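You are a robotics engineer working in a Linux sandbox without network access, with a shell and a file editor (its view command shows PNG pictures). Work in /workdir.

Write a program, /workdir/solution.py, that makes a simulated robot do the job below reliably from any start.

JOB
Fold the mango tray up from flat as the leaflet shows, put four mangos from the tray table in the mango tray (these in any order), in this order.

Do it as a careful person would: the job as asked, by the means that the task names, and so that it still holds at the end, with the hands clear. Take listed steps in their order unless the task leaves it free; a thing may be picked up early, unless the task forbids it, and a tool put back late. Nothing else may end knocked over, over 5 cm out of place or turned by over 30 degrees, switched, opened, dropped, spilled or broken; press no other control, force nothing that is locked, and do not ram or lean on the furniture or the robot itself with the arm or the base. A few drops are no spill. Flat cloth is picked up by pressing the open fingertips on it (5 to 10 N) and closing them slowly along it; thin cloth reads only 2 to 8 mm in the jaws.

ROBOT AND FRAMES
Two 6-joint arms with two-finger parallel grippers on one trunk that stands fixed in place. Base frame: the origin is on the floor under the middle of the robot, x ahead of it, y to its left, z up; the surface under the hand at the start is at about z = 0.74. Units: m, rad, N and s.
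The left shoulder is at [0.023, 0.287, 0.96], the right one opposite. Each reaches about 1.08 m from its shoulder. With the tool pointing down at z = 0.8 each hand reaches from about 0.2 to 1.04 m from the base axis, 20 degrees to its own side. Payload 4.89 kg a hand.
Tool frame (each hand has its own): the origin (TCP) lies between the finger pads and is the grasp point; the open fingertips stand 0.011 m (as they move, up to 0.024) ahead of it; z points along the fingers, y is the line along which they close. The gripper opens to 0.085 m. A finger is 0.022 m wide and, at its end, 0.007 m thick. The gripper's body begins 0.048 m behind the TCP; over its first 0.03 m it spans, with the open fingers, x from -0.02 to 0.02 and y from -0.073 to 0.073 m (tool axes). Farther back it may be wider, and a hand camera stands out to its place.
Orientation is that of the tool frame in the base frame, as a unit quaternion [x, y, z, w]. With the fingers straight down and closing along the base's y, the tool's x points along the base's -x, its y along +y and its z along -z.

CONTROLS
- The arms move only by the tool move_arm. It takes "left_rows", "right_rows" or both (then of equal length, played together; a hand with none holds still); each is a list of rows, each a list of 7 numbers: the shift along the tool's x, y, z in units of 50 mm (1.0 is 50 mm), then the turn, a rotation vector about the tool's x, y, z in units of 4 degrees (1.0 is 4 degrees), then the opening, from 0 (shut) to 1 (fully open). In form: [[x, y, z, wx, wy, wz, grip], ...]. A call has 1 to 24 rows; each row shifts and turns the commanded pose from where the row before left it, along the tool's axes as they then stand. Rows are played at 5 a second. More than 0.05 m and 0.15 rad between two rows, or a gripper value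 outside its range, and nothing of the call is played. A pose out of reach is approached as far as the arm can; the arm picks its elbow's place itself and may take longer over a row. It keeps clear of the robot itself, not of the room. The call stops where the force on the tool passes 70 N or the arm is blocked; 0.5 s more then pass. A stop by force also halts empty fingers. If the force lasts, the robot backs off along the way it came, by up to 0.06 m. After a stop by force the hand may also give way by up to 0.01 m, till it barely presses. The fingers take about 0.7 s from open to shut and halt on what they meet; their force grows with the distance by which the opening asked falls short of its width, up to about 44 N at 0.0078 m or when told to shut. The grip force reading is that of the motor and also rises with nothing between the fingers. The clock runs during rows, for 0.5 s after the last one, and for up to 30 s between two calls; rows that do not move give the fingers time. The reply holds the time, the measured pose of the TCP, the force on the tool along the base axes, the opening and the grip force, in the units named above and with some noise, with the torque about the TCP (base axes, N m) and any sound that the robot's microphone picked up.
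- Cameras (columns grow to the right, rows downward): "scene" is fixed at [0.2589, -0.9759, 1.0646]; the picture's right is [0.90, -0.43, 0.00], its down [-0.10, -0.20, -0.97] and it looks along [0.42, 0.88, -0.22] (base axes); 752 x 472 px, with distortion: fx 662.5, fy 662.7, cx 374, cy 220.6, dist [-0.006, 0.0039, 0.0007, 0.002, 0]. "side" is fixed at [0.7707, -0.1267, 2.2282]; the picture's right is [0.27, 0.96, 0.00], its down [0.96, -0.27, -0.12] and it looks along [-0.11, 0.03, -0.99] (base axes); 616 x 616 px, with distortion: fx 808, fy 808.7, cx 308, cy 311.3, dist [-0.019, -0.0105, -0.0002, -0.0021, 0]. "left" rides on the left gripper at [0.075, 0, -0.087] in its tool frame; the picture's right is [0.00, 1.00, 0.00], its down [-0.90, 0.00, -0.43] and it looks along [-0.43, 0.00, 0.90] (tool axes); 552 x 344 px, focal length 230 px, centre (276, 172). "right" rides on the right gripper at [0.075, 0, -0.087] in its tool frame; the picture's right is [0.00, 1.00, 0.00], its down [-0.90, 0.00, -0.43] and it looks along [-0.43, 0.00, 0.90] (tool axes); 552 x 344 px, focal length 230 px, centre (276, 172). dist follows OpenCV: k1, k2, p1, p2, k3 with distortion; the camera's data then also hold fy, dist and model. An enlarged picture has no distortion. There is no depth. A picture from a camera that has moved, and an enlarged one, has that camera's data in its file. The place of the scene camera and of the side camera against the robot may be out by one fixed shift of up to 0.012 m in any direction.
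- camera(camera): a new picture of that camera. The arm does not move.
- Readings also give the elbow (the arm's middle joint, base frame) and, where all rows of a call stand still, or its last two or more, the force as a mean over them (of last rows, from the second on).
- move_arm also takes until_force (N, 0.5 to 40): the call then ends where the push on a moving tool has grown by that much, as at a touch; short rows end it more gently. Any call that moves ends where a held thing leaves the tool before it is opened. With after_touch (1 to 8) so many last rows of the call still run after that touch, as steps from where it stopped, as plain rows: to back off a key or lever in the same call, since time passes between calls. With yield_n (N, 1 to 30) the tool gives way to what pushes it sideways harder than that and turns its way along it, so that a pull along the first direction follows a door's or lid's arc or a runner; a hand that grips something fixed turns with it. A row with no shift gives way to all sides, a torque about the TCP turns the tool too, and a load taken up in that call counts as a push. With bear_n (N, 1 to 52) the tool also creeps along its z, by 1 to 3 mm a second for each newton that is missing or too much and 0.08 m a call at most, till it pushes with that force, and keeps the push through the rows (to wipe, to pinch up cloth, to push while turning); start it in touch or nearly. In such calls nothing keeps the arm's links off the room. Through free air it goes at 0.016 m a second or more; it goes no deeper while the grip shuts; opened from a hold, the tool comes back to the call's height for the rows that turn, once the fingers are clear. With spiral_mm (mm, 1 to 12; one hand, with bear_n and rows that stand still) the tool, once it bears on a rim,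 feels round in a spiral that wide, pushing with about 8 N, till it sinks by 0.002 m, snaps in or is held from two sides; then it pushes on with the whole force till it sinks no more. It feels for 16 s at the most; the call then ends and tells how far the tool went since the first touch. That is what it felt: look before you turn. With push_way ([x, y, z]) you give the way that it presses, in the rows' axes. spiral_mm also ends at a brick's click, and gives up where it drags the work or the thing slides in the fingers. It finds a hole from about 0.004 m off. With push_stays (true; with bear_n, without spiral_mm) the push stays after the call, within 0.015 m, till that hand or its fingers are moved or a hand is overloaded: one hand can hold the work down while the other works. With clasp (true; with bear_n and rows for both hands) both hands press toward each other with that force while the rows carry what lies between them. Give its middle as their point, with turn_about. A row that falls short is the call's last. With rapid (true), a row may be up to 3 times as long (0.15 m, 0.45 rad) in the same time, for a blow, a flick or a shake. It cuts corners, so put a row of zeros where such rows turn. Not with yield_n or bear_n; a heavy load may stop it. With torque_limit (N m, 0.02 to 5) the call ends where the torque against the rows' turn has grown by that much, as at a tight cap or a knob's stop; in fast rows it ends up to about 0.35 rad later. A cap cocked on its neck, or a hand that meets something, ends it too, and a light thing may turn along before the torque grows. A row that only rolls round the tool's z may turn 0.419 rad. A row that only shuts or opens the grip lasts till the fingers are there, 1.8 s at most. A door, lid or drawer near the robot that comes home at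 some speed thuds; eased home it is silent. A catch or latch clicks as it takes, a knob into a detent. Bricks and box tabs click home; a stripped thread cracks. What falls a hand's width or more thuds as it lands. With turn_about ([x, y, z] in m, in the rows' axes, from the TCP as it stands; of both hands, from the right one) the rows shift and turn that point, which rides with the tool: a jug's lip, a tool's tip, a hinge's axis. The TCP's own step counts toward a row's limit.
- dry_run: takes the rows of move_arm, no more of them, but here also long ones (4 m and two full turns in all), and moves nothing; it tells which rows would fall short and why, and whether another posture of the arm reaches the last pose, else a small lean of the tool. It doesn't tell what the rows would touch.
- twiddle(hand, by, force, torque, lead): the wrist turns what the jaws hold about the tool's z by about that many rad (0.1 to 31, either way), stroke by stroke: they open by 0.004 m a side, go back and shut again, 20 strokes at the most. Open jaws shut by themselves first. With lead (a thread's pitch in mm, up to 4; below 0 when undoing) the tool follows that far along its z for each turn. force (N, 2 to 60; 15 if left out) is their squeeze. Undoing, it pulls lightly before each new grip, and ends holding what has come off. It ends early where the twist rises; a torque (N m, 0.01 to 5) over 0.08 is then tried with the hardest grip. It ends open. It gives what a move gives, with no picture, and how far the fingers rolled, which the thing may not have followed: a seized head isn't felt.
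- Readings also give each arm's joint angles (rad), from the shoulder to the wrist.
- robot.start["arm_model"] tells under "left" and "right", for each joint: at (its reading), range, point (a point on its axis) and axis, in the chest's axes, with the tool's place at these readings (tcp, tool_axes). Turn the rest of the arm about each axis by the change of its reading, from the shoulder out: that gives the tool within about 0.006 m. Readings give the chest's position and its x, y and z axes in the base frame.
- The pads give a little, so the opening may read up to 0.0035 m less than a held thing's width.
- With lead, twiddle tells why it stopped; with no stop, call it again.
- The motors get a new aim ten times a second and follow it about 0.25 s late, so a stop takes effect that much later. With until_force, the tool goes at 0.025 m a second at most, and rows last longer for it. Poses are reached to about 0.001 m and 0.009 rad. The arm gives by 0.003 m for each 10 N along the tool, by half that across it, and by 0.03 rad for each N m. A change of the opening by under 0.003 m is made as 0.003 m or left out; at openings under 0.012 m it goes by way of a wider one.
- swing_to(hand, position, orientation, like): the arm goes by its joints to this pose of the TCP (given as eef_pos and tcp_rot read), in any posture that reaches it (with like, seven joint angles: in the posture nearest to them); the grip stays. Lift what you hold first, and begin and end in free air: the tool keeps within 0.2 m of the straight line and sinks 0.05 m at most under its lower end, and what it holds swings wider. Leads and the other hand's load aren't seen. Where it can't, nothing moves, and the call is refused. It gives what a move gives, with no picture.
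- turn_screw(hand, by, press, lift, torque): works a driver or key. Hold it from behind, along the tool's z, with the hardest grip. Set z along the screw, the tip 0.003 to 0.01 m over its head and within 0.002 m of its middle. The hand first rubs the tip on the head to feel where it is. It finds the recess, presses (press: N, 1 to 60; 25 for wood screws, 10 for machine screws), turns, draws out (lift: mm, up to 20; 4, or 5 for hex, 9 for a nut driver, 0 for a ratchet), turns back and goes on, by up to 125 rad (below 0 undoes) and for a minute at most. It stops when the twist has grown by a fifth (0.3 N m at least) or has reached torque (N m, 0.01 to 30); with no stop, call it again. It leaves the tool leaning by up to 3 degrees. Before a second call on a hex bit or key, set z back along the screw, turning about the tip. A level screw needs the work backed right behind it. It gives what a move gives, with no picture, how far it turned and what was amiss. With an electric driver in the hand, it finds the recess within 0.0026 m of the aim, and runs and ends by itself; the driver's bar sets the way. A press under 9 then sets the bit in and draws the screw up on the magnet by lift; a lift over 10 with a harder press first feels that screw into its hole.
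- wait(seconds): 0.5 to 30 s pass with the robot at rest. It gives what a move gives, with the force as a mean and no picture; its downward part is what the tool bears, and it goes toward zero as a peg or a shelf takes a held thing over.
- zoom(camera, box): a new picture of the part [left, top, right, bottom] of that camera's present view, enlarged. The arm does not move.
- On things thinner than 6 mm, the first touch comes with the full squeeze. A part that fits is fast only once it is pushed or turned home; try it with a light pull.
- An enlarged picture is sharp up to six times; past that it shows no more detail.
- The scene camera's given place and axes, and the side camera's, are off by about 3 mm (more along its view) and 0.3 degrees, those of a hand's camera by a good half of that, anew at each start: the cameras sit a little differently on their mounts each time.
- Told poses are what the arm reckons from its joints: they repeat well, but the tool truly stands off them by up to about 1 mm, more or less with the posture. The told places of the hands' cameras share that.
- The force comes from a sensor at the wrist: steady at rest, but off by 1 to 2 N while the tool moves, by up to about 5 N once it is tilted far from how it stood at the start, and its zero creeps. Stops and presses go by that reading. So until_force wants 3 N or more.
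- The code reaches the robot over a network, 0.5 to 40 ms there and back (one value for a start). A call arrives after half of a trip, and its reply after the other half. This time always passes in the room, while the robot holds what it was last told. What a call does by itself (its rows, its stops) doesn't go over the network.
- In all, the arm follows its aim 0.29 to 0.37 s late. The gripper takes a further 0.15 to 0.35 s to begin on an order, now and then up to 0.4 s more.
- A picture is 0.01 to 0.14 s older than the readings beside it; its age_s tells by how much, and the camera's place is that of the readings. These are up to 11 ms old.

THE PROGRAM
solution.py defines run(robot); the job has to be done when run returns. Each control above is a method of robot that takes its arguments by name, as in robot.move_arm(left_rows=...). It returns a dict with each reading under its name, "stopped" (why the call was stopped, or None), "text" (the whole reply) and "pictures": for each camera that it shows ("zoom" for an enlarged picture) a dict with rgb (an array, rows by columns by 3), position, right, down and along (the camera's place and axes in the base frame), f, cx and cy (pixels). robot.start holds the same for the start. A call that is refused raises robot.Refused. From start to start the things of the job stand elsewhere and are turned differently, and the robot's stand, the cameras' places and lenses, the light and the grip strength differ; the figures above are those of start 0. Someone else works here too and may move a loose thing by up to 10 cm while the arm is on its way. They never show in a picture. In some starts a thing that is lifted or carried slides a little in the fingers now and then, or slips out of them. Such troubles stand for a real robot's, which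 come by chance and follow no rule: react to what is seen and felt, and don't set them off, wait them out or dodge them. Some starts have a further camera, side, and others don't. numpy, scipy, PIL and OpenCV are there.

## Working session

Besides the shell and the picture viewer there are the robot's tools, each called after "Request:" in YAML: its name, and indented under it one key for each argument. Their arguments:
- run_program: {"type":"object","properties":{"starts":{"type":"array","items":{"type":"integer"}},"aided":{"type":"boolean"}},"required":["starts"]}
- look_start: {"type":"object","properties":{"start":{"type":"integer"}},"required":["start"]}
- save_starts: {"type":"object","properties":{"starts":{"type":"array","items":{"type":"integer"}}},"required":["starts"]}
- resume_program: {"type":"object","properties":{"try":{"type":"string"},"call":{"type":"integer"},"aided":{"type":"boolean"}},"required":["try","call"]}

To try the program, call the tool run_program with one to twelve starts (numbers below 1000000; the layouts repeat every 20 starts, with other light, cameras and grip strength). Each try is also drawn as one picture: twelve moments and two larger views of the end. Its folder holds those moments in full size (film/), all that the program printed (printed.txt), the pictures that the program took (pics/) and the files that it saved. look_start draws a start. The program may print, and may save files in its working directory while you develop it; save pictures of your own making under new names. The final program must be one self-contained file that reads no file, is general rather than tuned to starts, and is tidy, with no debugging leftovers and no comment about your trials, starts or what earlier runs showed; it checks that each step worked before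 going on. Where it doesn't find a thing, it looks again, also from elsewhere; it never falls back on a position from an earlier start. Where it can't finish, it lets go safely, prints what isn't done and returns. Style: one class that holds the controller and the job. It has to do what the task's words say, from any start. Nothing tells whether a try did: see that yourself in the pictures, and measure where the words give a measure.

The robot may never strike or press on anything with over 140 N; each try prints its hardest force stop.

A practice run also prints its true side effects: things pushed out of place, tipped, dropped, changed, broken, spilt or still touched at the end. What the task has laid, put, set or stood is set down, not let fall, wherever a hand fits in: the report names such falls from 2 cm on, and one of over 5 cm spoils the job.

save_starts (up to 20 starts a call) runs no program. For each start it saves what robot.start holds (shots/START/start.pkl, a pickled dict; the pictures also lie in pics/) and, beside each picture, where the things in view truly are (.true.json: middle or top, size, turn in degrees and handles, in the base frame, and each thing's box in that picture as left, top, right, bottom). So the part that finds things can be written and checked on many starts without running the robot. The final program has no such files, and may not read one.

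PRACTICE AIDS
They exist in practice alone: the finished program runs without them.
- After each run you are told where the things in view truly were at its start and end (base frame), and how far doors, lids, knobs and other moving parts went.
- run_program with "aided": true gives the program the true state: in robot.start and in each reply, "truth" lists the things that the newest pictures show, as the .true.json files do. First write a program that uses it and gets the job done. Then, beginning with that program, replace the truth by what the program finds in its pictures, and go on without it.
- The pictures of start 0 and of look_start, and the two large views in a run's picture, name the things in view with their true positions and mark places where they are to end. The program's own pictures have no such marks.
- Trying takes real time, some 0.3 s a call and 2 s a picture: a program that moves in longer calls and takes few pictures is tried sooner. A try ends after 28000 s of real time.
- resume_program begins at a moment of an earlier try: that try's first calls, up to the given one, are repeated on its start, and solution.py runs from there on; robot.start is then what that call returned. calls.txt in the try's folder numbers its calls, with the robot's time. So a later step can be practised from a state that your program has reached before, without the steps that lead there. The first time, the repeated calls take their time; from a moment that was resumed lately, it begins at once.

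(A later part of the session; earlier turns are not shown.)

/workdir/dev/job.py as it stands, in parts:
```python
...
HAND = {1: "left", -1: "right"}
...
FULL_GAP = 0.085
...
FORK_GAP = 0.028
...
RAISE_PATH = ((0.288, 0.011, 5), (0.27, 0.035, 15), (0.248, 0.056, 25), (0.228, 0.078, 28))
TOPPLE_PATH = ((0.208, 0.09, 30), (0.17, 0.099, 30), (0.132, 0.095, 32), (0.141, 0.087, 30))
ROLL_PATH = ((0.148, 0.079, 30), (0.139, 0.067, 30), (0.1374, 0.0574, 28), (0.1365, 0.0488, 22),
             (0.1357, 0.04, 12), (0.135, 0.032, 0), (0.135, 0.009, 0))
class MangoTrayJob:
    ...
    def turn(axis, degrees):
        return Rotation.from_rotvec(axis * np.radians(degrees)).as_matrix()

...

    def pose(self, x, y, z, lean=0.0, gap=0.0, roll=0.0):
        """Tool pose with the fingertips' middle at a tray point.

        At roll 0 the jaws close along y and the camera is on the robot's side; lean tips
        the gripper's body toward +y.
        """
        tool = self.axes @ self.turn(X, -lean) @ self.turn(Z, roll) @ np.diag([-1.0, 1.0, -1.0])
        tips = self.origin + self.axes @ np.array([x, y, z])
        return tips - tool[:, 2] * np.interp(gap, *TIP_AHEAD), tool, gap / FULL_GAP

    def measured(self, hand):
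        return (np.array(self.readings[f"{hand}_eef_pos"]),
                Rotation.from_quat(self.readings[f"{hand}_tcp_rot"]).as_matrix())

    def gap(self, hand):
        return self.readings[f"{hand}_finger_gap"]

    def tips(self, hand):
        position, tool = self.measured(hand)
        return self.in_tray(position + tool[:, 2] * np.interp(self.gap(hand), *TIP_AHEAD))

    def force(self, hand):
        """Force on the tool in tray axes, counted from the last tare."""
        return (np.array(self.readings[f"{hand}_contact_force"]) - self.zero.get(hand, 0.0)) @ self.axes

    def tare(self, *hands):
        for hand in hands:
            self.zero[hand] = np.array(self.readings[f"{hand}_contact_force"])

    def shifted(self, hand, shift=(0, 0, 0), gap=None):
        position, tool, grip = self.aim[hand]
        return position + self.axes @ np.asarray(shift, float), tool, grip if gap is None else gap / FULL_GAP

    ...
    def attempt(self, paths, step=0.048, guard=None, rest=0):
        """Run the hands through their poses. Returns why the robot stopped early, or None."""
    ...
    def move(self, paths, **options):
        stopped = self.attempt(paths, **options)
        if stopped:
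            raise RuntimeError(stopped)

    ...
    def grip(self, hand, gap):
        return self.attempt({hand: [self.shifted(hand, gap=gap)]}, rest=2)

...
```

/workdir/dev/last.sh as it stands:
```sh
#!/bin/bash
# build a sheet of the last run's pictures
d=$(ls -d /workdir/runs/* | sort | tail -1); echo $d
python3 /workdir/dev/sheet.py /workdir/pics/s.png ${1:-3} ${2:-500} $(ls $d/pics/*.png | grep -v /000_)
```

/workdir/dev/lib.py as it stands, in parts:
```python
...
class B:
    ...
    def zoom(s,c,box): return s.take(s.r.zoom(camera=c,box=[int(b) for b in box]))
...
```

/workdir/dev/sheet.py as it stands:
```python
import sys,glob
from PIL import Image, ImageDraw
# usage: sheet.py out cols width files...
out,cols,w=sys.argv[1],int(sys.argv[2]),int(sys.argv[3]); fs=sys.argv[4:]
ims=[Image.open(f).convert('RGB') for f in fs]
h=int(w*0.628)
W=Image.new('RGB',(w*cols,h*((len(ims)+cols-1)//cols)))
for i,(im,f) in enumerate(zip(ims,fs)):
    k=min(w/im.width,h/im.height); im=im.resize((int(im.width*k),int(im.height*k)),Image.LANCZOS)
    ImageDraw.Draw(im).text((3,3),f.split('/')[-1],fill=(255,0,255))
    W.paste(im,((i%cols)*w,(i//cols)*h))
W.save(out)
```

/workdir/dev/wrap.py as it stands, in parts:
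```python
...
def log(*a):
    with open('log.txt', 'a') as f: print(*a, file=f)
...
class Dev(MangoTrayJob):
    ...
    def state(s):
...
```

View /workdir/runs/022_start16/film.png

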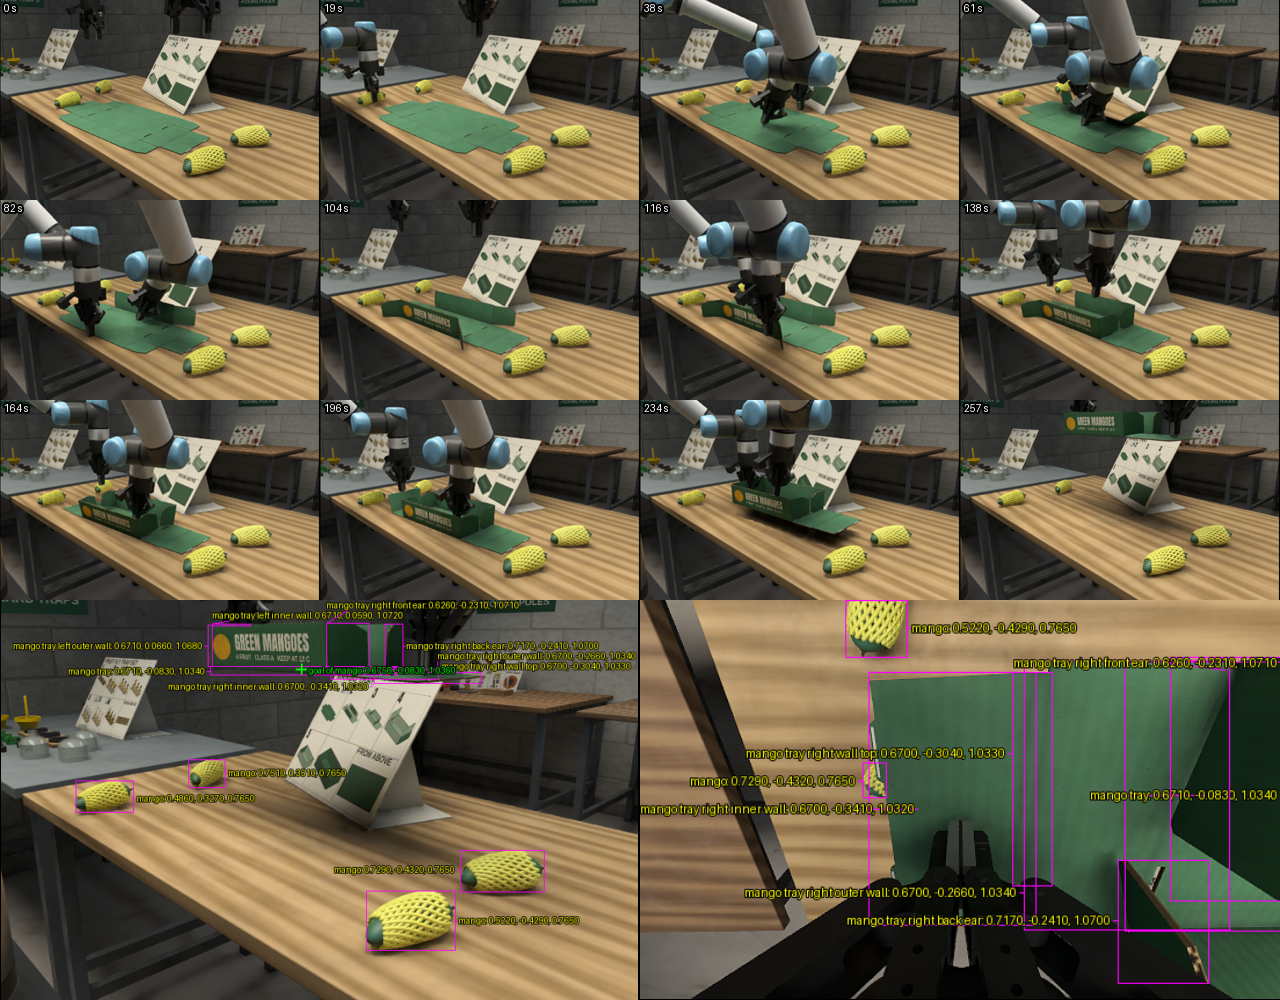

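```bash
cd /workdir && cut -c1-200 runs/021_start0/printed.txt | grep -v "^$" | head -60; tail -25 runs/021_start0/solution.py; echo; cut -c1-200 runs/020_start0/printed.txt | head -40;  tail -12 runs/020_start0/solution.py; echo; tail -40 runs/019_start0/printed.txt | cut -c1-200
```

```text
low=90 lwt=95 liw=56 gf 3 l: [  1.1 135.6  57.3] F [0.2 2.3 4.6] g 29
low=90 lwt=98 liw=62 gf 6 l: [  1.2 135.5  36. ] F [-0.5  4.8 11.4] g 30
0.02 low=90 lwt=87 liw=79 gf 19 l: [  2.1 134.1  35.5] F [-1.3  1.  12.3] g 24
0.015 low=89 lwt=76 liw=95 gf 17 l: [  2.  134.3  35.5] F [ 0.1  2.3 11. ] g 18
0 low=90 lwt=73 liw=107 gf 14 l: [  1.5 134.2  34.5] F [ 1.  -1.2  7.5] g 9
0.022 low=90 lwt=76 liw=104 gf 0 l: [  1.1 134.9  34.2] F [ 0.4 -0.1  0.4] g 22
0 low=90 lwt=76 liw=104 gf 44 l: [  1.1 134.9  34.2] F [ 0.4 -0.1  0.4] g 9
0.022 low=90 lwt=77 liw=102 gf 0 l: [  1.1 134.9  34.3] F [ 0.3 -0.1  0.3] g 22
0 low=90 lwt=77 liw=103 gf 44 l: [  1.1 134.9  34.2] F [-0.  -0.2  1.1] g 9
finger_gap: 0.0092
left_gripper_force: 43.8
left_joint angles: [0.396, 0.613, 0.0, 1.796, 2.412, 1.576, 0.531]
left_elbow: [0.2829, 0.319, 1.3078]
right_eef_pos: [0.591, -0.1183, 0.8567]
right_tcp_rot: [-0.07, 0.994, 0.09, -0.005]
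right_contact_force: [-0.1, -0.1, -0.9]
right_mean force: [-0.31, -0.19, -0.96]
right_moment: [0.03, -0.02, -0.03]
right_finger_gap: 0.0
right_gripper_force: 35.2
right_joint angles: [0.223, 0.438, 0.0, 1.833, 2.288, 1.393, 0.084]
right_elbow: [0.2341, -0.373, 1.3452]
left joints allow a turn about the tool's z of: [3.491, -2.443]
chest position: [0.0001, 0.0, 0.96]
chest axes: [[1.0, 0.0, 0.0], [0.0, 1.0, 0.0], [0.0, 0.0, 1.0]]
stops so far: 1, the hardest at 70 N
 bw 86; fw 86; lbe 90(w85); lfe 90(w86); liw 102; low 90; lwt 77; rbe 86(w87); rfe 85(w86); row -0; tray [ -0. -10.   2.] yaw -82.0 tilt 0
top low=90 lwt=77 liw=102 gf 35 l: [ -0.2 144.6  97.5] F [-0.  -0.8  0.8] g 0
top low=90 lwt=81 liw=99 gf 35 l: [ -0.4 144.5  95.8] F [-1.4 -0.   5.8] g 0
   SOUND heard: click, click []
top low=90 lwt=81 liw=99 gf 34 l: [ -0.3 143.7  95.5] F [-4.3 -0.5 14.5] g 0
top low=90 lwt=88 liw=92 gf 34 l: [ -0.3 143.3  95. ] F [-6.7  0.2 22.4] g 0
 bw 88; fw 88; lbe 90(w86); lfe 90(w90); liw 92; low 90; lwt 88; rbe 86(w88); rfe 85(w88); row 0; tray [0. 0. 1.] yaw -82.0 tilt 0
        show(b.mv(h,wp,step=0.008))
    unhold(b,o)
    p=b.loc(b.cmd[h][0])
    for gg,dz in ((0.02,0.003),(0.014,0.006),(0,0.006),(0,0.012)):
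        show(b.mv(h,[(b.W(p[0],p[1],p[2]-dz),None,gg/0.085)]+[(None,)]*3))
    b.mv(h,[(None,None,0.3)]+[(None,)]*3); b.rel(h,[0,0,0.08]); b.see(b.W(0,e*0.15,0.06),0.15); b.angles()
def roll4(b,h,o,e):
    L=lambda y,z,a,g:lean(b,e,(y,z),a,g)
    def show(r,tag=''): b.see(b.W(0,e*0.14,0.03),0.09); b.st(tag+b.ang(*ENDS[e][:3])+f" gf {r[h+'_gripper_force']:.0f}",h); say(r)
    g=0.028
    show(b.mv(h,[L(0.129,0.094,30,g),(None,),(None,),L(0.136,0.086,30,g),L(0.127,0.074,30,g),L(0.125,0.064,28,g),L(0.1235,0.054,22,g),L(0.122,0.043,12,g),L(0.121,0.032,0,g)],step=0.008))
    show(b.mv(h,[L(0.121,0.009,0,g)],step=0.008))
    unhold(b,o)
    for gg in (0.02,0.015,0,0.022,0,0.022,0):
        r=b.mv(h,[(None,None,gg/0.085)]+[(None,)]*4); show(r,f'{gg} ')
    print(r['text'][-700:])
    b.mv(h,[(None,None,0.3)]+[(None,)]*3); b.rel(h,[0,0,0.085]); b.see(b.W(0,e*0.14,0.03),0.09); b.angles()
    b.settray(); R=frame(-Z,-b.T[:,0])
    b.mv(h,[(b.W(0,e*0.1445,0.108),R,0.0)]+[(None,)]*3)
    for dz in (0.01,0.004,0.004,0.004): show(b.rel(h,[0,0,-dz],step=0.004),'top ')
    b.rel(h,[0,0,0.05]); b.see(b.W(0,e*0.14,0.03),0.09); b.angles()
def run(robot):
    b=B(robot); b.settray()
    b.cmd['right']=(b.pos('right')-0.014*Z,b.R('right'))
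    roll4(b,'left','right',1)

 bw 85; fw 85; lbe 90(w84); lfe 90(w85); liw 42; low 90; lwt 8; rbe 87(w86); rfe 86(w85); row 0; tray [0. 0. 1.] yaw -82.0 tilt 0
 l: [ -0.7 157.9  96.8] F [-1.4 -0.   4.2] g 70 r: [ -0.1 -49.6  26.1] F [-0.  -4.6 38.4] g 0
low=90 lwt=9 liw=44 l: [  1.1 159.8 100.8] F [-1.5 -0.5  6.8] g 28
low=90 lwt=34 liw=57 l: [  0.9 152.3  89.3] F [-0.7  2.2  9.8] g 28
low=90 lwt=59 liw=56 l: [  1.  148.4  79.9] F [-0.4 -0.8  8. ] g 28
low=90 lwt=78 liw=54 l: [  0.7 145.4  72.2] F [ 0.1 -1.3  7.5] g 28
low=90 lwt=92 liw=52 l: [  0.7 141.   64. ] F [-0.9  0.5  5.7] g 28
low=90 lwt=97 liw=54 l: [  0.9 135.9  57. ] F [0.5 2.1 5.7] g 29
low=89 lwt=97 liw=65 l: [  0.7 135.6  53.3] F [-0.9  1.3  7. ] g 22
low=89 lwt=91 liw=74 l: [  1.2 134.8  53.6] F [-2.8  3.4 14.6] g 20
low=89 lwt=86 liw=80 l: [  1.4 135.1  53.7] F [-1.6  4.  12.5] g 20
low=89 lwt=85 liw=82 l: [  1.5 135.1  53.7] F [-5.3  5.5 27. ] g 19
 bw 86; fw 86; lbe 90(w85); lfe 90(w87); liw 99; low 89; lwt 74; rbe 87(w89); rfe 86(w84); row 0; tray [-0. -8.  1.] yaw -82.0 tilt 0
    g=0.028
    for wp in ([L(0.129,0.094,30,g),(None,),(None,),L(0.136,0.086,30,g)],[L(0.127,0.074,30,g)],[L(0.125,0.064,28,g)],[L(0.1235,0.054,22,g)],[L(0.122,0.043,12,g)],[L(0.121,0.032,0,g)]):
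        show(b.mv(h,wp,step=0.008))
    unhold(b,o)
    p=b.loc(b.cmd[h][0])
    for gg,dz in ((0.02,0.003),(0.014,0.006),(0,0.006),(0,0.012)):
        show(b.mv(h,[(b.W(p[0],p[1],p[2]-dz),None,gg/0.085)]+[(None,)]*3))
    b.mv(h,[(None,None,0.3)]+[(None,)]*3); b.rel(h,[0,0,0.08]); b.see(b.W(0,e*0.15,0.06),0.15); b.angles()
def run(robot):
    b=B(robot); b.settray()
    b.cmd['right']=(b.pos('right')-0.014*Z,b.R('right')); b.angles(); b.st()
    roll3(b,'left','right',1)

fw fw=40
bw bw=40
hold l: [-155.7   50.2  130.7] F [-0.3 -0.9  0.4] g 0 r: [ 34.9 -59.5  25.1] F [ 2.6 -0.4 39. ] g 0
178 fw=162 l: [-33.8  50.1  42.9] F [-18.9   7.7  37.6] g 0
  -> fw=86
hold l: [154.1  50.2 131. ] F [-0.1 -0.2  1.1] g 0 r: [-34.6 -60.4  25.3] F [-3.4 -0.  40.4] g 0
178 bw=162 l: [31.5 50.5 43.3] F [-1.4  6.8 33.5] g 0
  -> bw=85
 bw 85; fw 86; lbe -38(w86); low 0; rbe -38(w87); rfe -39(w84); riw -0; row 0; rwt -0; tray [-1.  0.  1.] yaw -82.0 tilt 0
rfe=86 fw=84
rbe=87 bw=83
lfe=84 fw=78
lbe=86 bw=77
 bw 77; fw 78; lbe 86(w78); lfe 84(w77); liw -0; low 0; lwt -0; rbe 87(w78); rfe 86(w76); row 0; tray [-1.  0.  1.] yaw -82.0 tilt 0
fw=92 bw=77 l: [-85.3  90.1  79.3] F [-6.5 -0.7  1.9] g 0
  stopped: stopped in row 13 (right hand): the force on the tool passed its limit at 70 N (the readings are from after the stop); the commanded pose is now the measured one
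fw=87 bw=90 l: [88.5 89.9 77.9] F [-0.2 -0.1  1. ] g 0
 bw 86; fw 87; lbe 86(w86); lfe 84(w87); low 0; rbe 87(w86); rfe 86(w86); riw 0; row 0; rwt 0; tray [0. 0. 1.] yaw -82.0 tilt 0
preload l: [ -0.6 301.9  23.6] F [ 1.3 13.7  1.2] g 0
 bw 86; fw 87; lbe 86(w86); lfe 84(w87); liw 24; low 0; lwt -0; rbe 87(w86); rfe 86(w86); row 0; tray [0. 0. 1.] yaw -82.0 tilt 0
low=90 lwt=14 liw=62 lfe=90 lbe=90 fw=85 bw=85 l: [ -0.6 132.   83.7] F [-1.5  1.1  5.2] g 70
low=90 lwt=14 liw=70 lfe=90 lbe=90 fw=85 bw=85 l: [ -0.6 129.3  77.2] F [-1.6 -0.4  5.7] g 70
low=90 lwt=13 liw=85 lfe=90 lbe=90 fw=85 bw=85 l: [ -0.2 127.6  71.4] F [-0.5 -0.7  5.7] g 64
low=90 lwt=11 liw=101 lfe=90 lbe=90 fw=85 bw=85 l: [ -0.5 127.1  66.3] F [-1.6  0.9  5.3] g 58
low=90 lwt=10 liw=115 lfe=90 lbe=90 fw=85 bw=85 l: [ -0.5 130.   61.7] F [-0.6  1.   4.2] g 48
low=90 lwt=9 liw=128 lfe=90 lbe=90 fw=85 bw=85 l: [  0.3 133.4  58.7] F [-0.9  2.5  4.9] g 39
  stopped: stopped in row 3 (left hand): the held thing left the tool; the commanded pose is now the measured one
low=90 lwt=14 liw=138 lfe=90 lbe=90 fw=86 bw=86 l: [ -0.1 137.2  55.7] F [ 0.3 -0.9  1.5] g 28
low=90 lwt=39 liw=129 lfe=90 lbe=90 fw=86 bw=86 l: [  0.6 143.8  55.9] F [0.1 2.3 3.6] g 16
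low=90 lwt=57 liw=122 lfe=90 lbe=90 fw=86 bw=86 l: [  0.6 144.4  55.9] F [-0.1  3.8  2.7] g 9
 bw 86; fw 86; lbe 86(w85); lfe 84(w87); liw 76; low 52; lwt 27; rbe 87(w84); rfe 86(w87); row 0; tray [1. 4. 1.] yaw -82.0 tilt 0
```

```bash
cd /workdir
cat > dev/exp.sh <<'E'
#!/bin/bash
cat /workdir/dev/job.py /workdir/dev/wrap.py /workdir/dev/explib.py - > /workdir/solution.py
E
chmod +x dev/exp.sh
cat > dev/explib.py <<'E'

def resumed(robot, walls=True, ends=()):
    j = Dev(robot); j.table_felt = True
    j.scene = j.robot.camera(camera='scene')['pictures']['scene']
    t = [x for x in j.robot.truth if x['name'] == 'mango tray'][0]
    j.origin = np.array([*t['centre'][:2], 0.74]); j.yaw = t['yaw'] % 180 - 90
    if walls:
        j.shape.update({k: 87 for k in j.shape if k[0] != 'end'})
    for e in ends: j.shape['end', e] = (90, 90, 90)
    j.aim = {h: (*j.measured(h), min(1, j.gap(h) / FULL_GAP)) for h in HAND.values()}
    return j
def see(j, at, r=0.1, tag='', hand='left'):
    pic = j.scene; d = j.origin + j.axes @ np.array(at) - pic['position']; z = d @ pic['along']
    q = np.array([pic['cx'] + pic['f'] * (d @ pic['right']) / z, pic['cy'] + pic['f'] * (d @ pic['down']) / z])
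    h, w = pic['rgb'].shape[:2]; k = r * pic['f'] / z
    j.robot.zoom(camera='scene', box=[int(b) for b in (max(0, q[0] - k), max(0, q[1] - k * h / w), min(w, q[0] + k), min(h, q[1] + k * h / w))])
    e = hand[0]
    st = ' '.join(x for x in j.state().split() if x.split('=')[0] in (e + 'ow', e + 'wt', e + 'iw'))
    print(tag, st, np.round(j.tips(hand) * 1000), np.round(j.force(hand)), f'g{j.gap(hand)*1000:.1f}', j.clicks[1 if e == 'l' else -1])
E
dev/exp.sh <<'E'
def run(robot):
    j = resumed(robot); w = 'left'; end = 1
    def fork(path, gap=FORK_GAP): return [j.pose(0, end * y, z, end * lean, gap) for y, z, lean in path]
    j.tare(w); see(j, (0, 0.18, 0.06), 0.15)
    for p in fork(RAISE_PATH, 0.0) + fork(TOPPLE_PATH):
        j.attempt({w: [p]}, step=0.01); see(j, (0, 0.16, 0.06), 0.13)
    for p in fork(ROLL_PATH):
        j.attempt({w: [p]}, step=0.008); see(j, (0, 0.15, 0.06), 0.1)
E
grep -n "^11[5-9] \|^12[0-2] " runs/022_start16/calls.txt
```

```text
115:115 192.4 s move_arm
116:116 196.3 s move_arm
117:117 197.5 s move_arm
118:118 200.8 s move_arm
119:119 206.3 s move_arm
120:120 210.0 s move_arm
121:121 211.3 s move_arm
122:122 213.2 s move_arm
```

Request:
resume_program:
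  try: "022_start16"
  call: 118
  aided: true

```text
start 16: the program ran to its end; ended at 220 s after 32 calls; force stops 0; side effects: shop tray is still touched; shop tray left inner is still touched; shop tray left side is still touched; picture: runs/023_start16/film.png
truly, at the start (base frame, m): mango tray middle [0.587, -0.048, 0.741], turned -85.0 degrees; mango middle [0.525, 0.259, 0.765], turned -5.0 degrees; mango tray inside top [0.591, -0.048, 0.743], turned -85.0 degrees; mango middle [0.729, -0.432, 0.765], turned -42.0 degrees; mango middle [0.751, 0.351, 0.765], turned 21.0 degrees; mango middle [0.522, -0.429, 0.765], turned -21.0 degrees; mango tray left inner wall middle [0.565, 0.209, 0.741], turned to 0.0 degrees (shut 90.0, open 0.0); mango tray left wall top middle [0.568, 0.172, 0.741], turned to 0.0 degrees (shut 90.0, open 0.0); mango tray left back ear middle [0.681, 0.14, 0.741], turned to 0.0 degrees (shut 90.0, open 0.0); mango tray left outer wall middle [0.572, 0.134, 0.741], turned to 0.0 degrees (shut 90.0, open 0.0); mango tray right inner wall middle [0.61, -0.305, 0.741], turned to 0.0 degrees (shut 90.0, open 0.0); mango tray left front ear middle [0.463, 0.122, 0.741], turned to 0.0 degrees (shut 90.0, open 0.0); mango tray right wall top middle [0.607, -0.268, 0.741], turned to 0.0 degrees (shut 90.0, open 0.0); mango tray right front ear middle [0.494, -0.237, 0.741], turned to 0.0 degrees (shut 90.0, open 0.0); mango tray right outer wall middle [0.603, -0.231, 0.741], turned to 0.0 degrees (shut 90.0, open 0.0); mango tray back wall middle [0.698, -0.039, 0.741], turned to 0.0 degrees (shut 90.0, open 0.0)
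truly, at the end (base frame, m): mango tray middle [0.591, -0.048, 0.741], turned -85.0 degrees; mango middle [0.486, 0.327, 0.765], turned -6.0 degrees; mango tray inside top [0.595, -0.048, 0.743], turned -85.0 degrees; mango middle [0.729, -0.432, 0.765], turned -42.0 degrees; mango middle [0.751, 0.351, 0.765], turned 21.0 degrees; mango middle [0.522, -0.429, 0.765], turned -21.0 degrees; mango tray left inner wall middle [0.58, 0.084, 0.785], turned to 131.7 degrees (shut 90.0, open 0.0); mango tray left outer wall middle [0.578, 0.099, 0.776], turned to 90.4 degrees (shut 90.0, open 0.0); mango tray left wall top middle [0.579, 0.097, 0.814], turned to 27.6 degrees (shut 90.0, open 0.0); mango tray left back ear middle [0.623, 0.1, 0.778], turned to 90.0 degrees (shut 90.0, open 0.0); mango tray left front ear middle [0.534, 0.092, 0.778], turned to 90.0 degrees (shut 90.0, open 0.0); mango tray back wall middle [0.67, -0.042, 0.776], turned to 85.0 degrees (shut 90.0, open 0.0); mango tray front wall middle [0.512, -0.055, 0.776], turned to 85.0 degrees (shut 90.0, open 0.0); mango tray right back ear middle [0.648, -0.191, 0.778], turned to 86.4 degrees (shut 90.0, open 0.0); mango tray right front ear middle [0.559, -0.2, 0.778], turned to 84.4 degrees (shut 90.0, open 0.0); mango tray right outer wall middle [0.606, -0.231, 0.742], turned to 0.1 degrees (shut 90.0, open 0.0)
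truly, parts that move: mango tray left inner wall turns from 90 (shut) to 0 (open) degrees: 0 at the start, 0 to 136.4 on the way, 131.7 at the end; mango tray left wall top turns from 90 (shut) to 0 (open) degrees: 0 at the start, -0.1 to 27.6 on the way, 27.6 at the end; mango tray left back ear turns from 90 (shut) to 0 (open) degrees: 0 at the start, -78.6 to 90 on the way, 90 at the end; mango tray left outer wall turns from 90 (shut) to 0 (open) degrees: 0 at the start, -0.1 to 90.4 on the way, 90.4 at the end; mango tray right inner wall turns from 90 (shut) to 0 (open) degrees: 0 at the start, 0 to 0.1 on the way, 0.1 at the end; mango tray left front ear turns from 90 (shut) to 0 (open) degrees: 0 at the start, -78.8 to 90 on the way, 90 at the end; mango tray right wall top turns from 90 (shut) to 0 (open) degrees: 0 at the start, 0 to 0.2 on the way, 0.1 at the end; mango tray right front ear turns from 90 (shut) to 0 (open) degrees: 0 at the start, -78.8 to 84.6 on the way, 84.4 at the end
 liw=27 low=0 lwt=-0 [  1. 303.   9.] [0. 0. 0.] g0.0 0
 liw=35 low=-0 lwt=2 [  1. 289.  11.] [-0.  3.  1.] g0.0 0
 liw=40 low=7 lwt=5 [  0. 270.  35.] [ 0.  1. -2.] g0.0 0
 liw=46 low=15 lwt=8 [  0. 248.  56.] [ 0.  2. -1.] g0.0 0
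 liw=47 low=28 lwt=8 [  1. 228.  78.] [-0.  2. -0.] g0.0 0
 liw=48 low=46 lwt=9 [  1. 208.  89.] [ 0.  2. -1.] g27.6 0
 liw=48 low=68 lwt=9 [  0. 170.  98.] [ 1.  2. -0.] g27.6 0
 liw=45 low=89 lwt=8 [  1. 133.  95.] [0. 1. 0.] g27.9 0
 liw=52 low=86 lwt=9 [  1. 141.  88.] [0. 1. 2.] g28.5 0
 liw=65 low=81 lwt=12 [  0. 147.  80.] [-0.  0.  4.] g28.5 0
 liw=88 low=87 lwt=12 [  0. 139.  68.] [-1.  1.  4.] g28.5 0
 liw=107 low=90 lwt=12 [  1. 137.  59.] [-0.  0.  4.] g28.5 0
 liw=125 low=89 lwt=10 [  1. 136.  50.] [2. 1. 3.] g28.8 0
 liw=135 low=90 lwt=9 [  1. 135.  41.] [ 0. -1.  2.] g28.5 0
 liw=136 low=90 lwt=14 [  1. 135.  34.] [ 1. -0.  5.] g29.1 0
 liw=132 low=90 lwt=28 [  1. 135.  12.] [0. 3. 8.] g30.1 0
```

```bash
cd /workdir && python3 - <<'E'
import re
s=open('dev/job.py').read()
s=s.replace('''    def pose(self, x, y, z, lean=0.0, gap=0.0, roll=0.0):
        """Tool pose with the fingertips' middle at a tray point.

        At roll 0 the jaws close along y and the camera is on the robot's side; lean tips
        the gripper's body toward +y.
        """
        tool = self.axes @ self.turn(X, -lean) @ self.turn(Z, roll) @ np.diag([-1.0, 1.0, -1.0])''','''    def pose(self, x, y, z, lean=0.0, gap=0.0, roll=0.0, tilt=0.0):
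        """Tool pose with the fingertips' middle at a tray point.

        At roll 0 the jaws close along y and the camera is on the robot's side; lean tips
        the gripper's body toward +y, tilt toward +x.
        """
        tool = self.axes @ self.turn(X, -lean) @ self.turn(Y, tilt) @ self.turn(Z, roll) @ np.diag([-1.0, 1.0, -1.0])''')
open('dev/job.py','w').write(s)
E
dev/exp.sh <<'E'
def run(robot):
    j = resumed(robot); w = 'left'; end = 1
    def fork(path, gap=FORK_GAP): return [j.pose(0, end * y, z, end * lean, gap) for y, z, lean in path]
    j.tare(w)
    j.attempt({w: fork(RAISE_PATH, 0.0) + fork(TOPPLE_PATH)}, step=0.01)
    j.attempt({w: fork(ROLL_PATH[:-1])}, step=0.008); see(j, (0, 0.15, 0.06), 0.1)
    for z, t in ((0.03, 20), (0.024, 20), (0.02, 20), (0.016, 20), (0.012, 20), (0.008, 20)):
        j.attempt({w: [j.pose(-0.02, 0.135, z, 0, FORK_GAP, tilt=t)]}, step=0.008); see(j, (0, 0.15, 0.06), 0.1, 'down')
        if j.force(w)[2] > 30: break
    j.attempt({w: [j.pose(-0.02, 0.135, 0.018, 0, FORK_GAP, tilt=20)]}, step=0.008); see(j, (0, 0.15, 0.06), 0.1, 'up')
    p, t = j.measured('right'); j.move({'right': [(p + Z * 0.1, t, 0.0)]})
    j.grip(w, 0.010); see(j, (0, 0.15, 0.06), 0.1, 'sq')
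    for k in range(6):
        j.attempt({w: [j.shifted(w, -Z * 0.003)]}); see(j, (0, 0.15, 0.06), 0.1, 'press')
        if j.force(w)[2] > 40: break
    j.attempt({w: [j.shifted(w, Z * 0.01, 0.03)]}, rest=3); see(j, (0, 0.15, 0.06), 0.1, 'open')
E
```

```text
(no output)
```

Request:
resume_program:
  try: "022_start16"
  call: 118
  aided: true

```text
start 16: the program ran to its end; ended at 229 s after 35 calls; force stops 0; side effects: shop tray left inner is still touched; shop tray left side is still touched; picture: runs/024_start16/film.png
truly, at the start (base frame, m): mango tray middle [0.587, -0.048, 0.741], turned -85.0 degrees; mango middle [0.525, 0.259, 0.765], turned -5.0 degrees; mango tray inside top [0.591, -0.048, 0.743], turned -85.0 degrees; mango middle [0.729, -0.432, 0.765], turned -42.0 degrees; mango middle [0.751, 0.351, 0.765], turned 21.0 degrees; mango middle [0.522, -0.429, 0.765], turned -21.0 degrees; mango tray left inner wall middle [0.565, 0.209, 0.741], turned to 0.0 degrees (shut 90.0, open 0.0); mango tray left wall top middle [0.568, 0.172, 0.741], turned to 0.0 degrees (shut 90.0, open 0.0); mango tray left back ear middle [0.681, 0.14, 0.741], turned to 0.0 degrees (shut 90.0, open 0.0); mango tray left outer wall middle [0.572, 0.134, 0.741], turned to 0.0 degrees (shut 90.0, open 0.0); mango tray right inner wall middle [0.61, -0.305, 0.741], turned to 0.0 degrees (shut 90.0, open 0.0); mango tray left front ear middle [0.463, 0.122, 0.741], turned to 0.0 degrees (shut 90.0, open 0.0); mango tray right wall top middle [0.607, -0.268, 0.741], turned to 0.0 degrees (shut 90.0, open 0.0); mango tray right front ear middle [0.494, -0.237, 0.741], turned to 0.0 degrees (shut 90.0, open 0.0); mango tray right outer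 wall middle [0.603, -0.231, 0.741], turned to 0.0 degrees (shut 90.0, open 0.0); mango tray back wall middle [0.698, -0.039, 0.741], turned to 0.0 degrees (shut 90.0, open 0.0)
truly, at the end (base frame, m): mango tray middle [0.594, -0.05, 0.742], turned -84.0 degrees; mango middle [0.486, 0.327, 0.765], turned -6.0 degrees; mango tray inside top [0.598, -0.05, 0.743], turned -84.0 degrees; mango middle [0.729, -0.432, 0.765], turned -42.0 degrees; mango middle [0.751, 0.351, 0.765], turned 21.0 degrees; mango middle [0.522, -0.429, 0.765], turned -21.0 degrees; mango tray left inner wall middle [0.58, 0.083, 0.783], turned to 115.5 degrees (shut 90.0, open 0.0); mango tray left outer wall middle [0.579, 0.098, 0.776], turned to 89.4 degrees (shut 90.0, open 0.0); mango tray left front ear middle [0.536, 0.089, 0.777], turned to 89.6 degrees (shut 90.0, open 0.0); mango tray left wall top middle [0.579, 0.095, 0.813], turned to 47.3 degrees (shut 90.0, open 0.0); mango tray left back ear middle [0.623, 0.099, 0.777], turned to 89.6 degrees (shut 90.0, open 0.0); mango tray front wall middle [0.517, -0.059, 0.776], turned to 87.0 degrees (shut 90.0, open 0.0); mango tray back wall middle [0.673, -0.042, 0.776], turned to 85.9 degrees (shut 90.0, open 0.0); mango tray right front ear middle [0.567, -0.202, 0.777], turned to 84.2 degrees (shut 90.0, open 0.0); mango tray right back ear middle [0.654, -0.192, 0.777], turned to 86.2 degrees (shut 90.0, open 0.0); mango tray right outer wall middle [0.614, -0.232, 0.741], turned to 0.0 degrees (shut 90.0, open 0.0)
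truly, parts that move: mango tray left inner wall turns from 90 (shut) to 0 (open) degrees: 0 at the start, 0 to 138 on the way, 115.5 at the end; mango tray left wall top turns from 90 (shut) to 0 (open) degrees: 0 at the start, -0.1 to 62.6 on the way, 47.3 at the end; mango tray left back ear turns from 90 (shut) to 0 (open) degrees: 0 at the start, 0 to 90.1 on the way, 89.6 at the end; mango tray left outer wall turns from 90 (shut) to 0 (open) degrees: 0 at the start, 0 to 90.4 on the way, 89.4 at the end; mango tray right inner wall turns from 90 (shut) to 0 (open) degrees: 0 at the start, 0 to 0 on the way, 0 at the end; mango tray left front ear turns from 90 (shut) to 0 (open) degrees: 0 at the start, 0 to 90.1 on the way, 89.6 at the end; mango tray right wall top turns from 90 (shut) to 0 (open) degrees: 0 at the start, 0 to 0 on the way, 0 at the end; mango tray right front ear turns from 90 (shut) to 0 (open) degrees: 0 at the start, 0 to 84.4 on the way, 84.2 at the end
 liw=136 low=90 lwt=15 [  1. 135.  33.] [1. 2. 3.] g28.8 0
down liw=138 low=90 lwt=16 [-19. 135.  30.] [3. 1. 0.] g28.8 0
down liw=137 low=90 lwt=19 [-20. 135.  26.] [ 1. -0.  5.] g28.8 0
down liw=136 low=90 lwt=21 [-19. 135.  22.] [1. 0. 5.] g29.1 0
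down liw=135 low=90 lwt=24 [-20. 135.  19.] [1. 1. 7.] g29.1 0
down liw=135 low=90 lwt=25 [-19. 135.  15.] [1. 2. 7.] g29.5 0
down liw=134 low=90 lwt=26 [-19. 135.  13.] [-3.  4. 15.] g29.5 0
up liw=134 low=90 lwt=26 [-20. 135.  16.] [-0.  2. -1.] g29.1 0
sq liw=125 low=90 lwt=50 [-19. 135.  17.] [ 0.  0. -0.] g13.6 0
press liw=123 low=90 lwt=53 [-19. 135.  17.] [-2.  2.  6.] g12.4 0
press liw=122 low=90 lwt=55 [-18. 136.  13.] [-0.  2.  6.] g11.2 0
press liw=121 low=90 lwt=57 [-18. 136.  11.] [-0.  3.  9.] g11.2 0
press liw=116 low=90 lwt=62 [-17. 135.  11.] [-0.  1.  2.] g11.2 0
press liw=117 low=90 lwt=61 [-17. 135.  10.] [-2.  1. 10.] g11.2 0
press liw=116 low=90 lwt=63 [-17. 135.  10.] [-4.  2. 14.] g11.2 0
open liw=116 low=89 lwt=47 [-17. 134.  15.] [ 0. -0. -1.] g30.4 0
```

```bash
cd /workdir && dev/last.sh 4 400
```

```text
/workdir/runs/024_start16
```

View /workdir/pics/s.png

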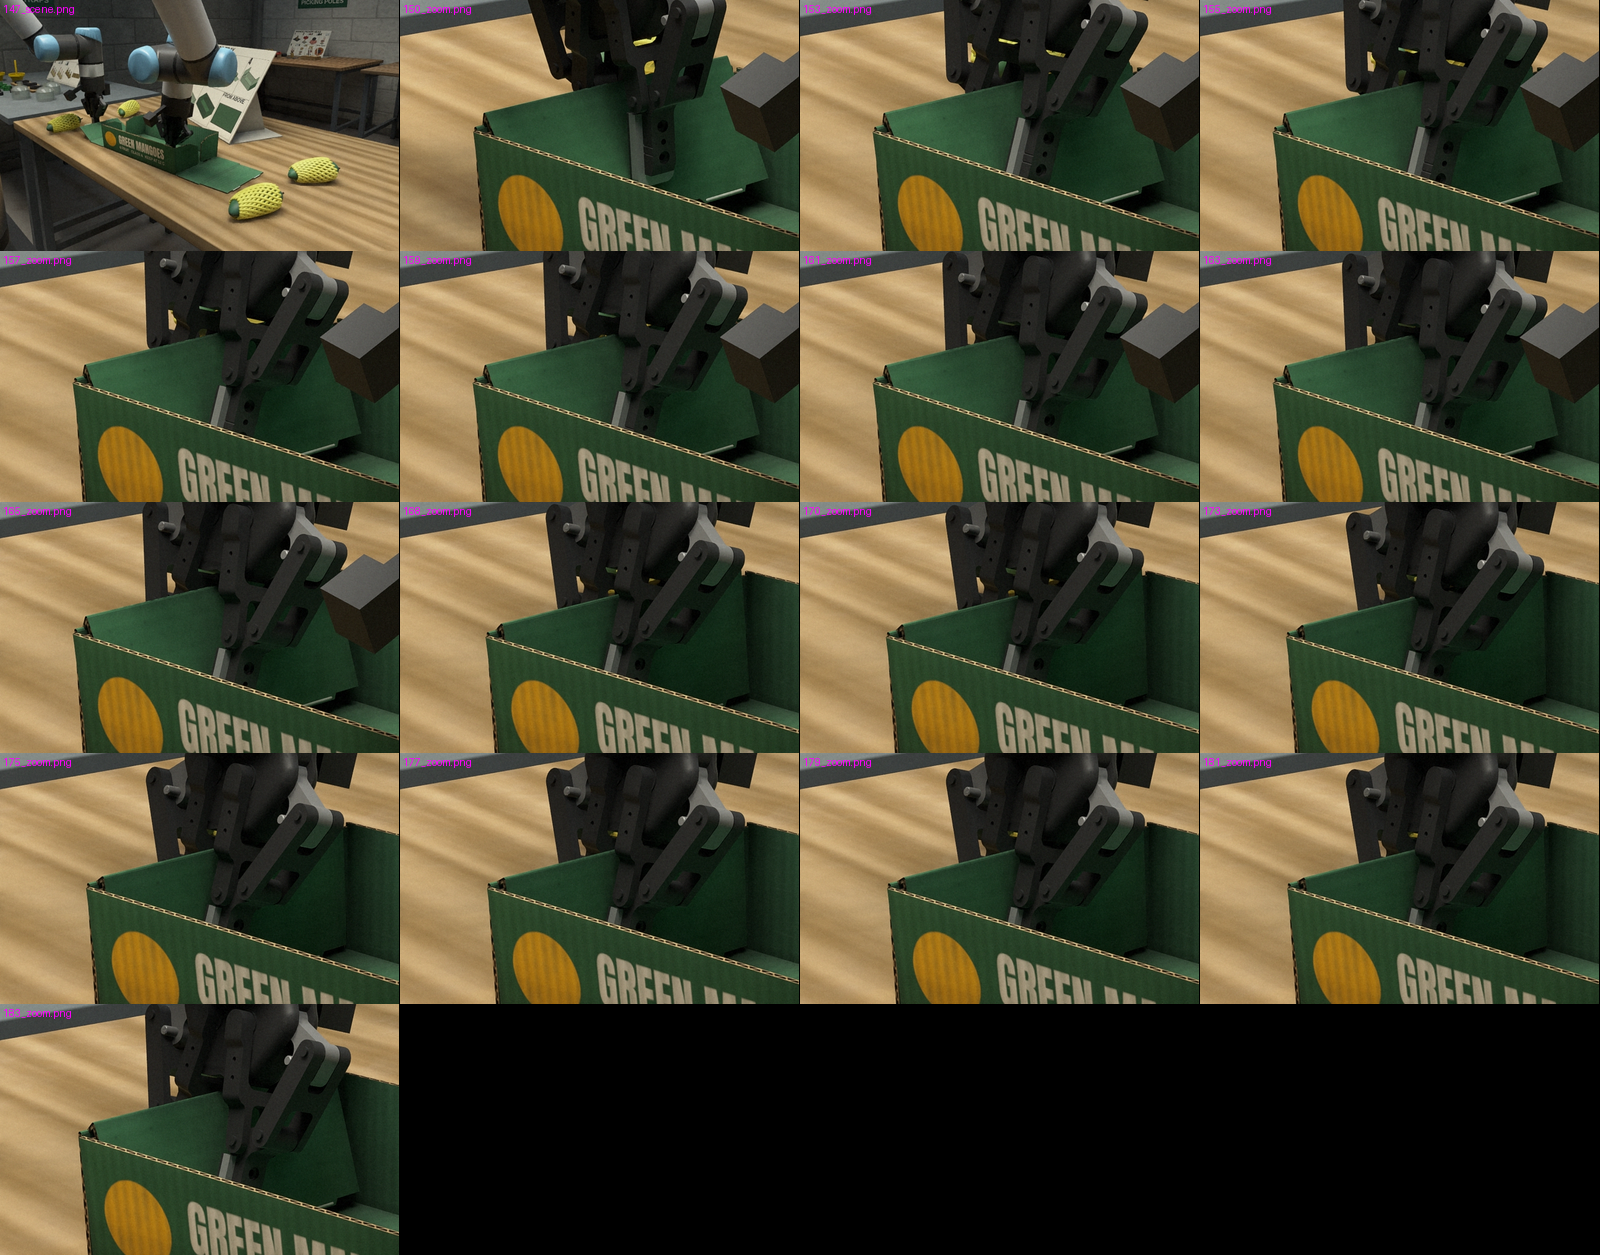

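```bash
cd /workdir && dev/exp.sh <<'E'
def run(robot):
    j = resumed(robot); w = 'left'; end = 1
    def fork(path, gap=FORK_GAP): return [j.pose(0, end * y, z, end * lean, gap) for y, z, lean in path]
    j.tare(w)
    j.attempt({w: fork(RAISE_PATH, 0.0) + fork(((0.208, 0.09, 30), (0.17, 0.099, 30), (0.14, 0.097, 30)))}, step=0.012); see(j, (0, 0.16, 0.06), 0.13)
    j.attempt({w: fork(((0.18, 0.105, 30), (0.22, 0.092, 30), (0.255, 0.066, 30)))}); see(j, (0, 0.16, 0.06), 0.13)
    j.tare(w)
    for p in fork(((0.2375, 0.0435, 30), (0.222, 0.0585, 30), (0.2026, 0.071, 30), (0.181, 0.0777, 30), (0.162, 0.079, 30))):
        j.attempt({w: [p]}, step=0.01); see(j, (0, 0.16, 0.06), 0.13)
    for p in fork(ROLL_PATH):
        j.attempt({w: [p]}, step=0.008); see(j, (0, 0.15, 0.06), 0.1)
    p, t = j.measured('right'); j.move({'right': [(p + Z * 0.1, t, 0.0)]})
    j.grip(w, 0.0); see(j, (0, 0.15, 0.06), 0.1, 'sq')
    j.attempt({w: [j.shifted(w, -Z * 0.004)]}); see(j, (0, 0.15, 0.06), 0.1, 'press')
    j.attempt({w: [j.shifted(w, -Z * 0.004)]}); see(j, (0, 0.15, 0.06), 0.1, 'press')
    j.attempt({w: [j.shifted(w, -Z * 0.004)]}); see(j, (0, 0.15, 0.06), 0.1, 'press')
    j.attempt({w: [j.shifted(w, Z * 0.012, 0.03)]}, rest=3); see(j, (0, 0.15, 0.06), 0.1, 'open')
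E
```

```text
(no output)
```

Request:
resume_program:
  try: "022_start16"
  call: 118
  aided: true

```text
start 16: the program ran to its end; ended at 231 s after 40 calls; force stops 0; side effects: none; picture: runs/025_start16/film.png
truly, at the start (base frame, m): mango tray middle [0.587, -0.048, 0.741], turned -85.0 degrees; mango middle [0.525, 0.259, 0.765], turned -5.0 degrees; mango tray inside top [0.591, -0.048, 0.743], turned -85.0 degrees; mango middle [0.729, -0.432, 0.765], turned -42.0 degrees; mango middle [0.751, 0.351, 0.765], turned 21.0 degrees; mango middle [0.522, -0.429, 0.765], turned -21.0 degrees; mango tray left inner wall middle [0.565, 0.209, 0.741], turned to 0.0 degrees (shut 90.0, open 0.0); mango tray left wall top middle [0.568, 0.172, 0.741], turned to 0.0 degrees (shut 90.0, open 0.0); mango tray left back ear middle [0.681, 0.14, 0.741], turned to 0.0 degrees (shut 90.0, open 0.0); mango tray left outer wall middle [0.572, 0.134, 0.741], turned to 0.0 degrees (shut 90.0, open 0.0); mango tray right inner wall middle [0.61, -0.305, 0.741], turned to 0.0 degrees (shut 90.0, open 0.0); mango tray left front ear middle [0.463, 0.122, 0.741], turned to 0.0 degrees (shut 90.0, open 0.0); mango tray right wall top middle [0.607, -0.268, 0.741], turned to 0.0 degrees (shut 90.0, open 0.0); mango tray right front ear middle [0.494, -0.237, 0.741], turned to 0.0 degrees (shut 90.0, open 0.0); mango tray right outer wall middle [0.603, -0.231, 0.741], turned to 0.0 degrees (shut 90.0, open 0.0); mango tray back wall middle [0.698, -0.039, 0.741], turned to 0.0 degrees (shut 90.0, open 0.0)
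truly, at the end (base frame, m): mango tray middle [0.592, -0.058, 0.742], turned -85.0 degrees; mango middle [0.486, 0.327, 0.765], turned -6.0 degrees; mango tray inside top [0.596, -0.058, 0.743], turned -85.0 degrees; mango middle [0.729, -0.432, 0.765], turned -42.0 degrees; mango middle [0.751, 0.351, 0.765], turned 21.0 degrees; mango middle [0.522, -0.429, 0.765], turned -21.0 degrees; mango tray left outer wall middle [0.579, 0.09, 0.776], turned to 89.6 degrees (shut 90.0, open 0.0); mango tray left inner wall middle [0.579, 0.083, 0.777], turned to 98.2 degrees (shut 90.0, open 0.0); mango tray left wall top middle [0.579, 0.087, 0.811], turned to 81.2 degrees (shut 90.0, open 0.0); mango tray left back ear middle [0.622, 0.09, 0.776], turned to 89.6 degrees (shut 90.0, open 0.0); mango tray left front ear middle [0.536, 0.083, 0.776], turned to 89.6 degrees (shut 90.0, open 0.0); mango tray back wall middle [0.669, -0.051, 0.776], turned to 87.2 degrees (shut 90.0, open 0.0); mango tray front wall middle [0.514, -0.065, 0.776], turned to 87.2 degrees (shut 90.0, open 0.0); mango tray right back ear middle [0.648, -0.201, 0.776], turned to 85.6 degrees (shut 90.0, open 0.0); mango tray right front ear middle [0.561, -0.21, 0.776], turned to 83.5 degrees (shut 90.0, open 0.0); mango tray right outer wall middle [0.607, -0.24, 0.741], turned to -0.0 degrees (shut 90.0, open 0.0)
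truly, parts that move: mango tray left inner wall turns from 90 (shut) to 0 (open) degrees: 0 at the start, 0 to 109.2 on the way, 98.2 at the end; mango tray left wall top turns from 90 (shut) to 0 (open) degrees: 0 at the start, -0.1 to 97.8 on the way, 81.2 at the end; mango tray left back ear turns from 90 (shut) to 0 (open) degrees: 0 at the start, 0 to 99.9 on the way, 89.6 at the end; mango tray left outer wall turns from 90 (shut) to 0 (open) degrees: 0 at the start, 0 to 91.2 on the way, 89.6 at the end; mango tray right inner wall turns from 90 (shut) to 0 (open) degrees: 0 at the start, 0 to 0 on the way, 0 at the end; mango tray left front ear turns from 90 (shut) to 0 (open) degrees: 0 at the start, 0 to 99.3 on the way, 89.6 at the end; mango tray right wall top turns from 90 (shut) to 0 (open) degrees: 0 at the start, 0 to 0 on the way, 0 at the end; mango tray right front ear turns from 90 (shut) to 0 (open) degrees: 0 at the start, 0 to 84.4 on the way, 83.5 at the end
 liw=48 low=84 lwt=8 [  1. 140.  97.] [1. 1. 0.] g27.9 0
 liw=28 low=38 lwt=1 [  1. 255.  66.] [ 1.  1. -1.] g27.9 0
 liw=48 low=28 lwt=7 [  0. 238.  44.] [-1.  3.  3.] g27.9 0
 liw=33 low=48 lwt=3 [  1. 222.  58.] [0. 0. 0.] g27.9 0
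 liw=32 low=62 lwt=2 [  0. 202.  70.] [-0.  0. -0.] g27.6 0
 liw=32 low=76 lwt=2 [  0. 181.  77.] [0. 1. 0.] g27.6 0
 liw=32 low=88 lwt=2 [  1. 162.  78.] [0. 1. 1.] g27.6 0
 liw=38 low=91 lwt=8 [  0. 148.  79.] [0. 2. 2.] g29.1 0
 liw=60 low=91 lwt=28 [  0. 139.  71.] [-3.  1. 12.] g31.3 0
 liw=58 low=91 lwt=56 [  1. 136.  65.] [-4. -1. 18.] g32.5 0
 liw=51 low=89 lwt=82 [  1. 136.  50.] [1. 1. 2.] g28.8 0
 liw=54 low=90 lwt=90 [  1. 135.  41.] [-1.  1.  5.] g28.8 0
 liw=59 low=90 lwt=93 [  0. 135.  33.] [-1.  2.  5.] g29.1 0
 liw=63 low=90 lwt=98 [  1. 134.  11.] [-1.  3. 10.] g30.1 0
sq liw=109 low=90 lwt=71 [  1. 134.  10.] [-1.  1.  6.] g11.2 0
press liw=108 low=90 lwt=72 [  1. 134.  10.] [-4.  2. 17.] g9.3 0
press liw=100 low=90 lwt=80 [  1. 134.   8.] [-5.  3. 23.] g9.3 2
press liw=99 low=90 lwt=81 [  1. 134.   5.] [-4.  4. 24.] g9.3 2
open liw=98 low=90 lwt=81 [  1. 134.   8.] [-1. -1.  1.] g30.4 2
```

```bash
cd /workdir && dev/exp.sh <<'E'
def run(robot):
    j = resumed(robot); w = 'left'; end = 1
    def fork(path, gap=FORK_GAP): return [j.pose(0, end * y, z, end * lean, gap) for y, z, lean in path]
    j.tare(w)
    j.attempt({w: fork(RAISE_PATH, 0.0) + fork(TOPPLE_PATH)}, step=0.01)
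    j.attempt({w: fork(ROLL_PATH)}, step=0.008); see(j, (0, 0.15, 0.06), 0.1)
    p, t = j.measured('right'); j.move({'right': [(p + Z * 0.1, t, 0.0)]})
    j.grip(w, 0.0); see(j, (0, 0.15, 0.06), 0.1, 'sq')
    for k in range(4):
        j.attempt({w: [j.shifted(w, -Z * 0.004)]}); see(j, (0, 0.15, 0.06), 0.1, 'press')
    for z0 in (0.022, 0.04):
        j.attempt({w: [j.pose(0, 0.135, 0.009)]}); j.grip(w, 0.035); see(j, (0, 0.15, 0.06), 0.1, 'open')
        j.attempt({w: [j.pose(0, 0.135, z0, gap=0.035)]})
        j.grip(w, 0.0); see(j, (0, 0.15, 0.06), 0.1, 'sq')
        for k in range(4):
            j.attempt({w: [j.shifted(w, -Z * 0.006)]}); see(j, (0, 0.15, 0.06), 0.1, 'press')
            if j.force(w)[2] > 40: break
E
```

```text
(no output)
```

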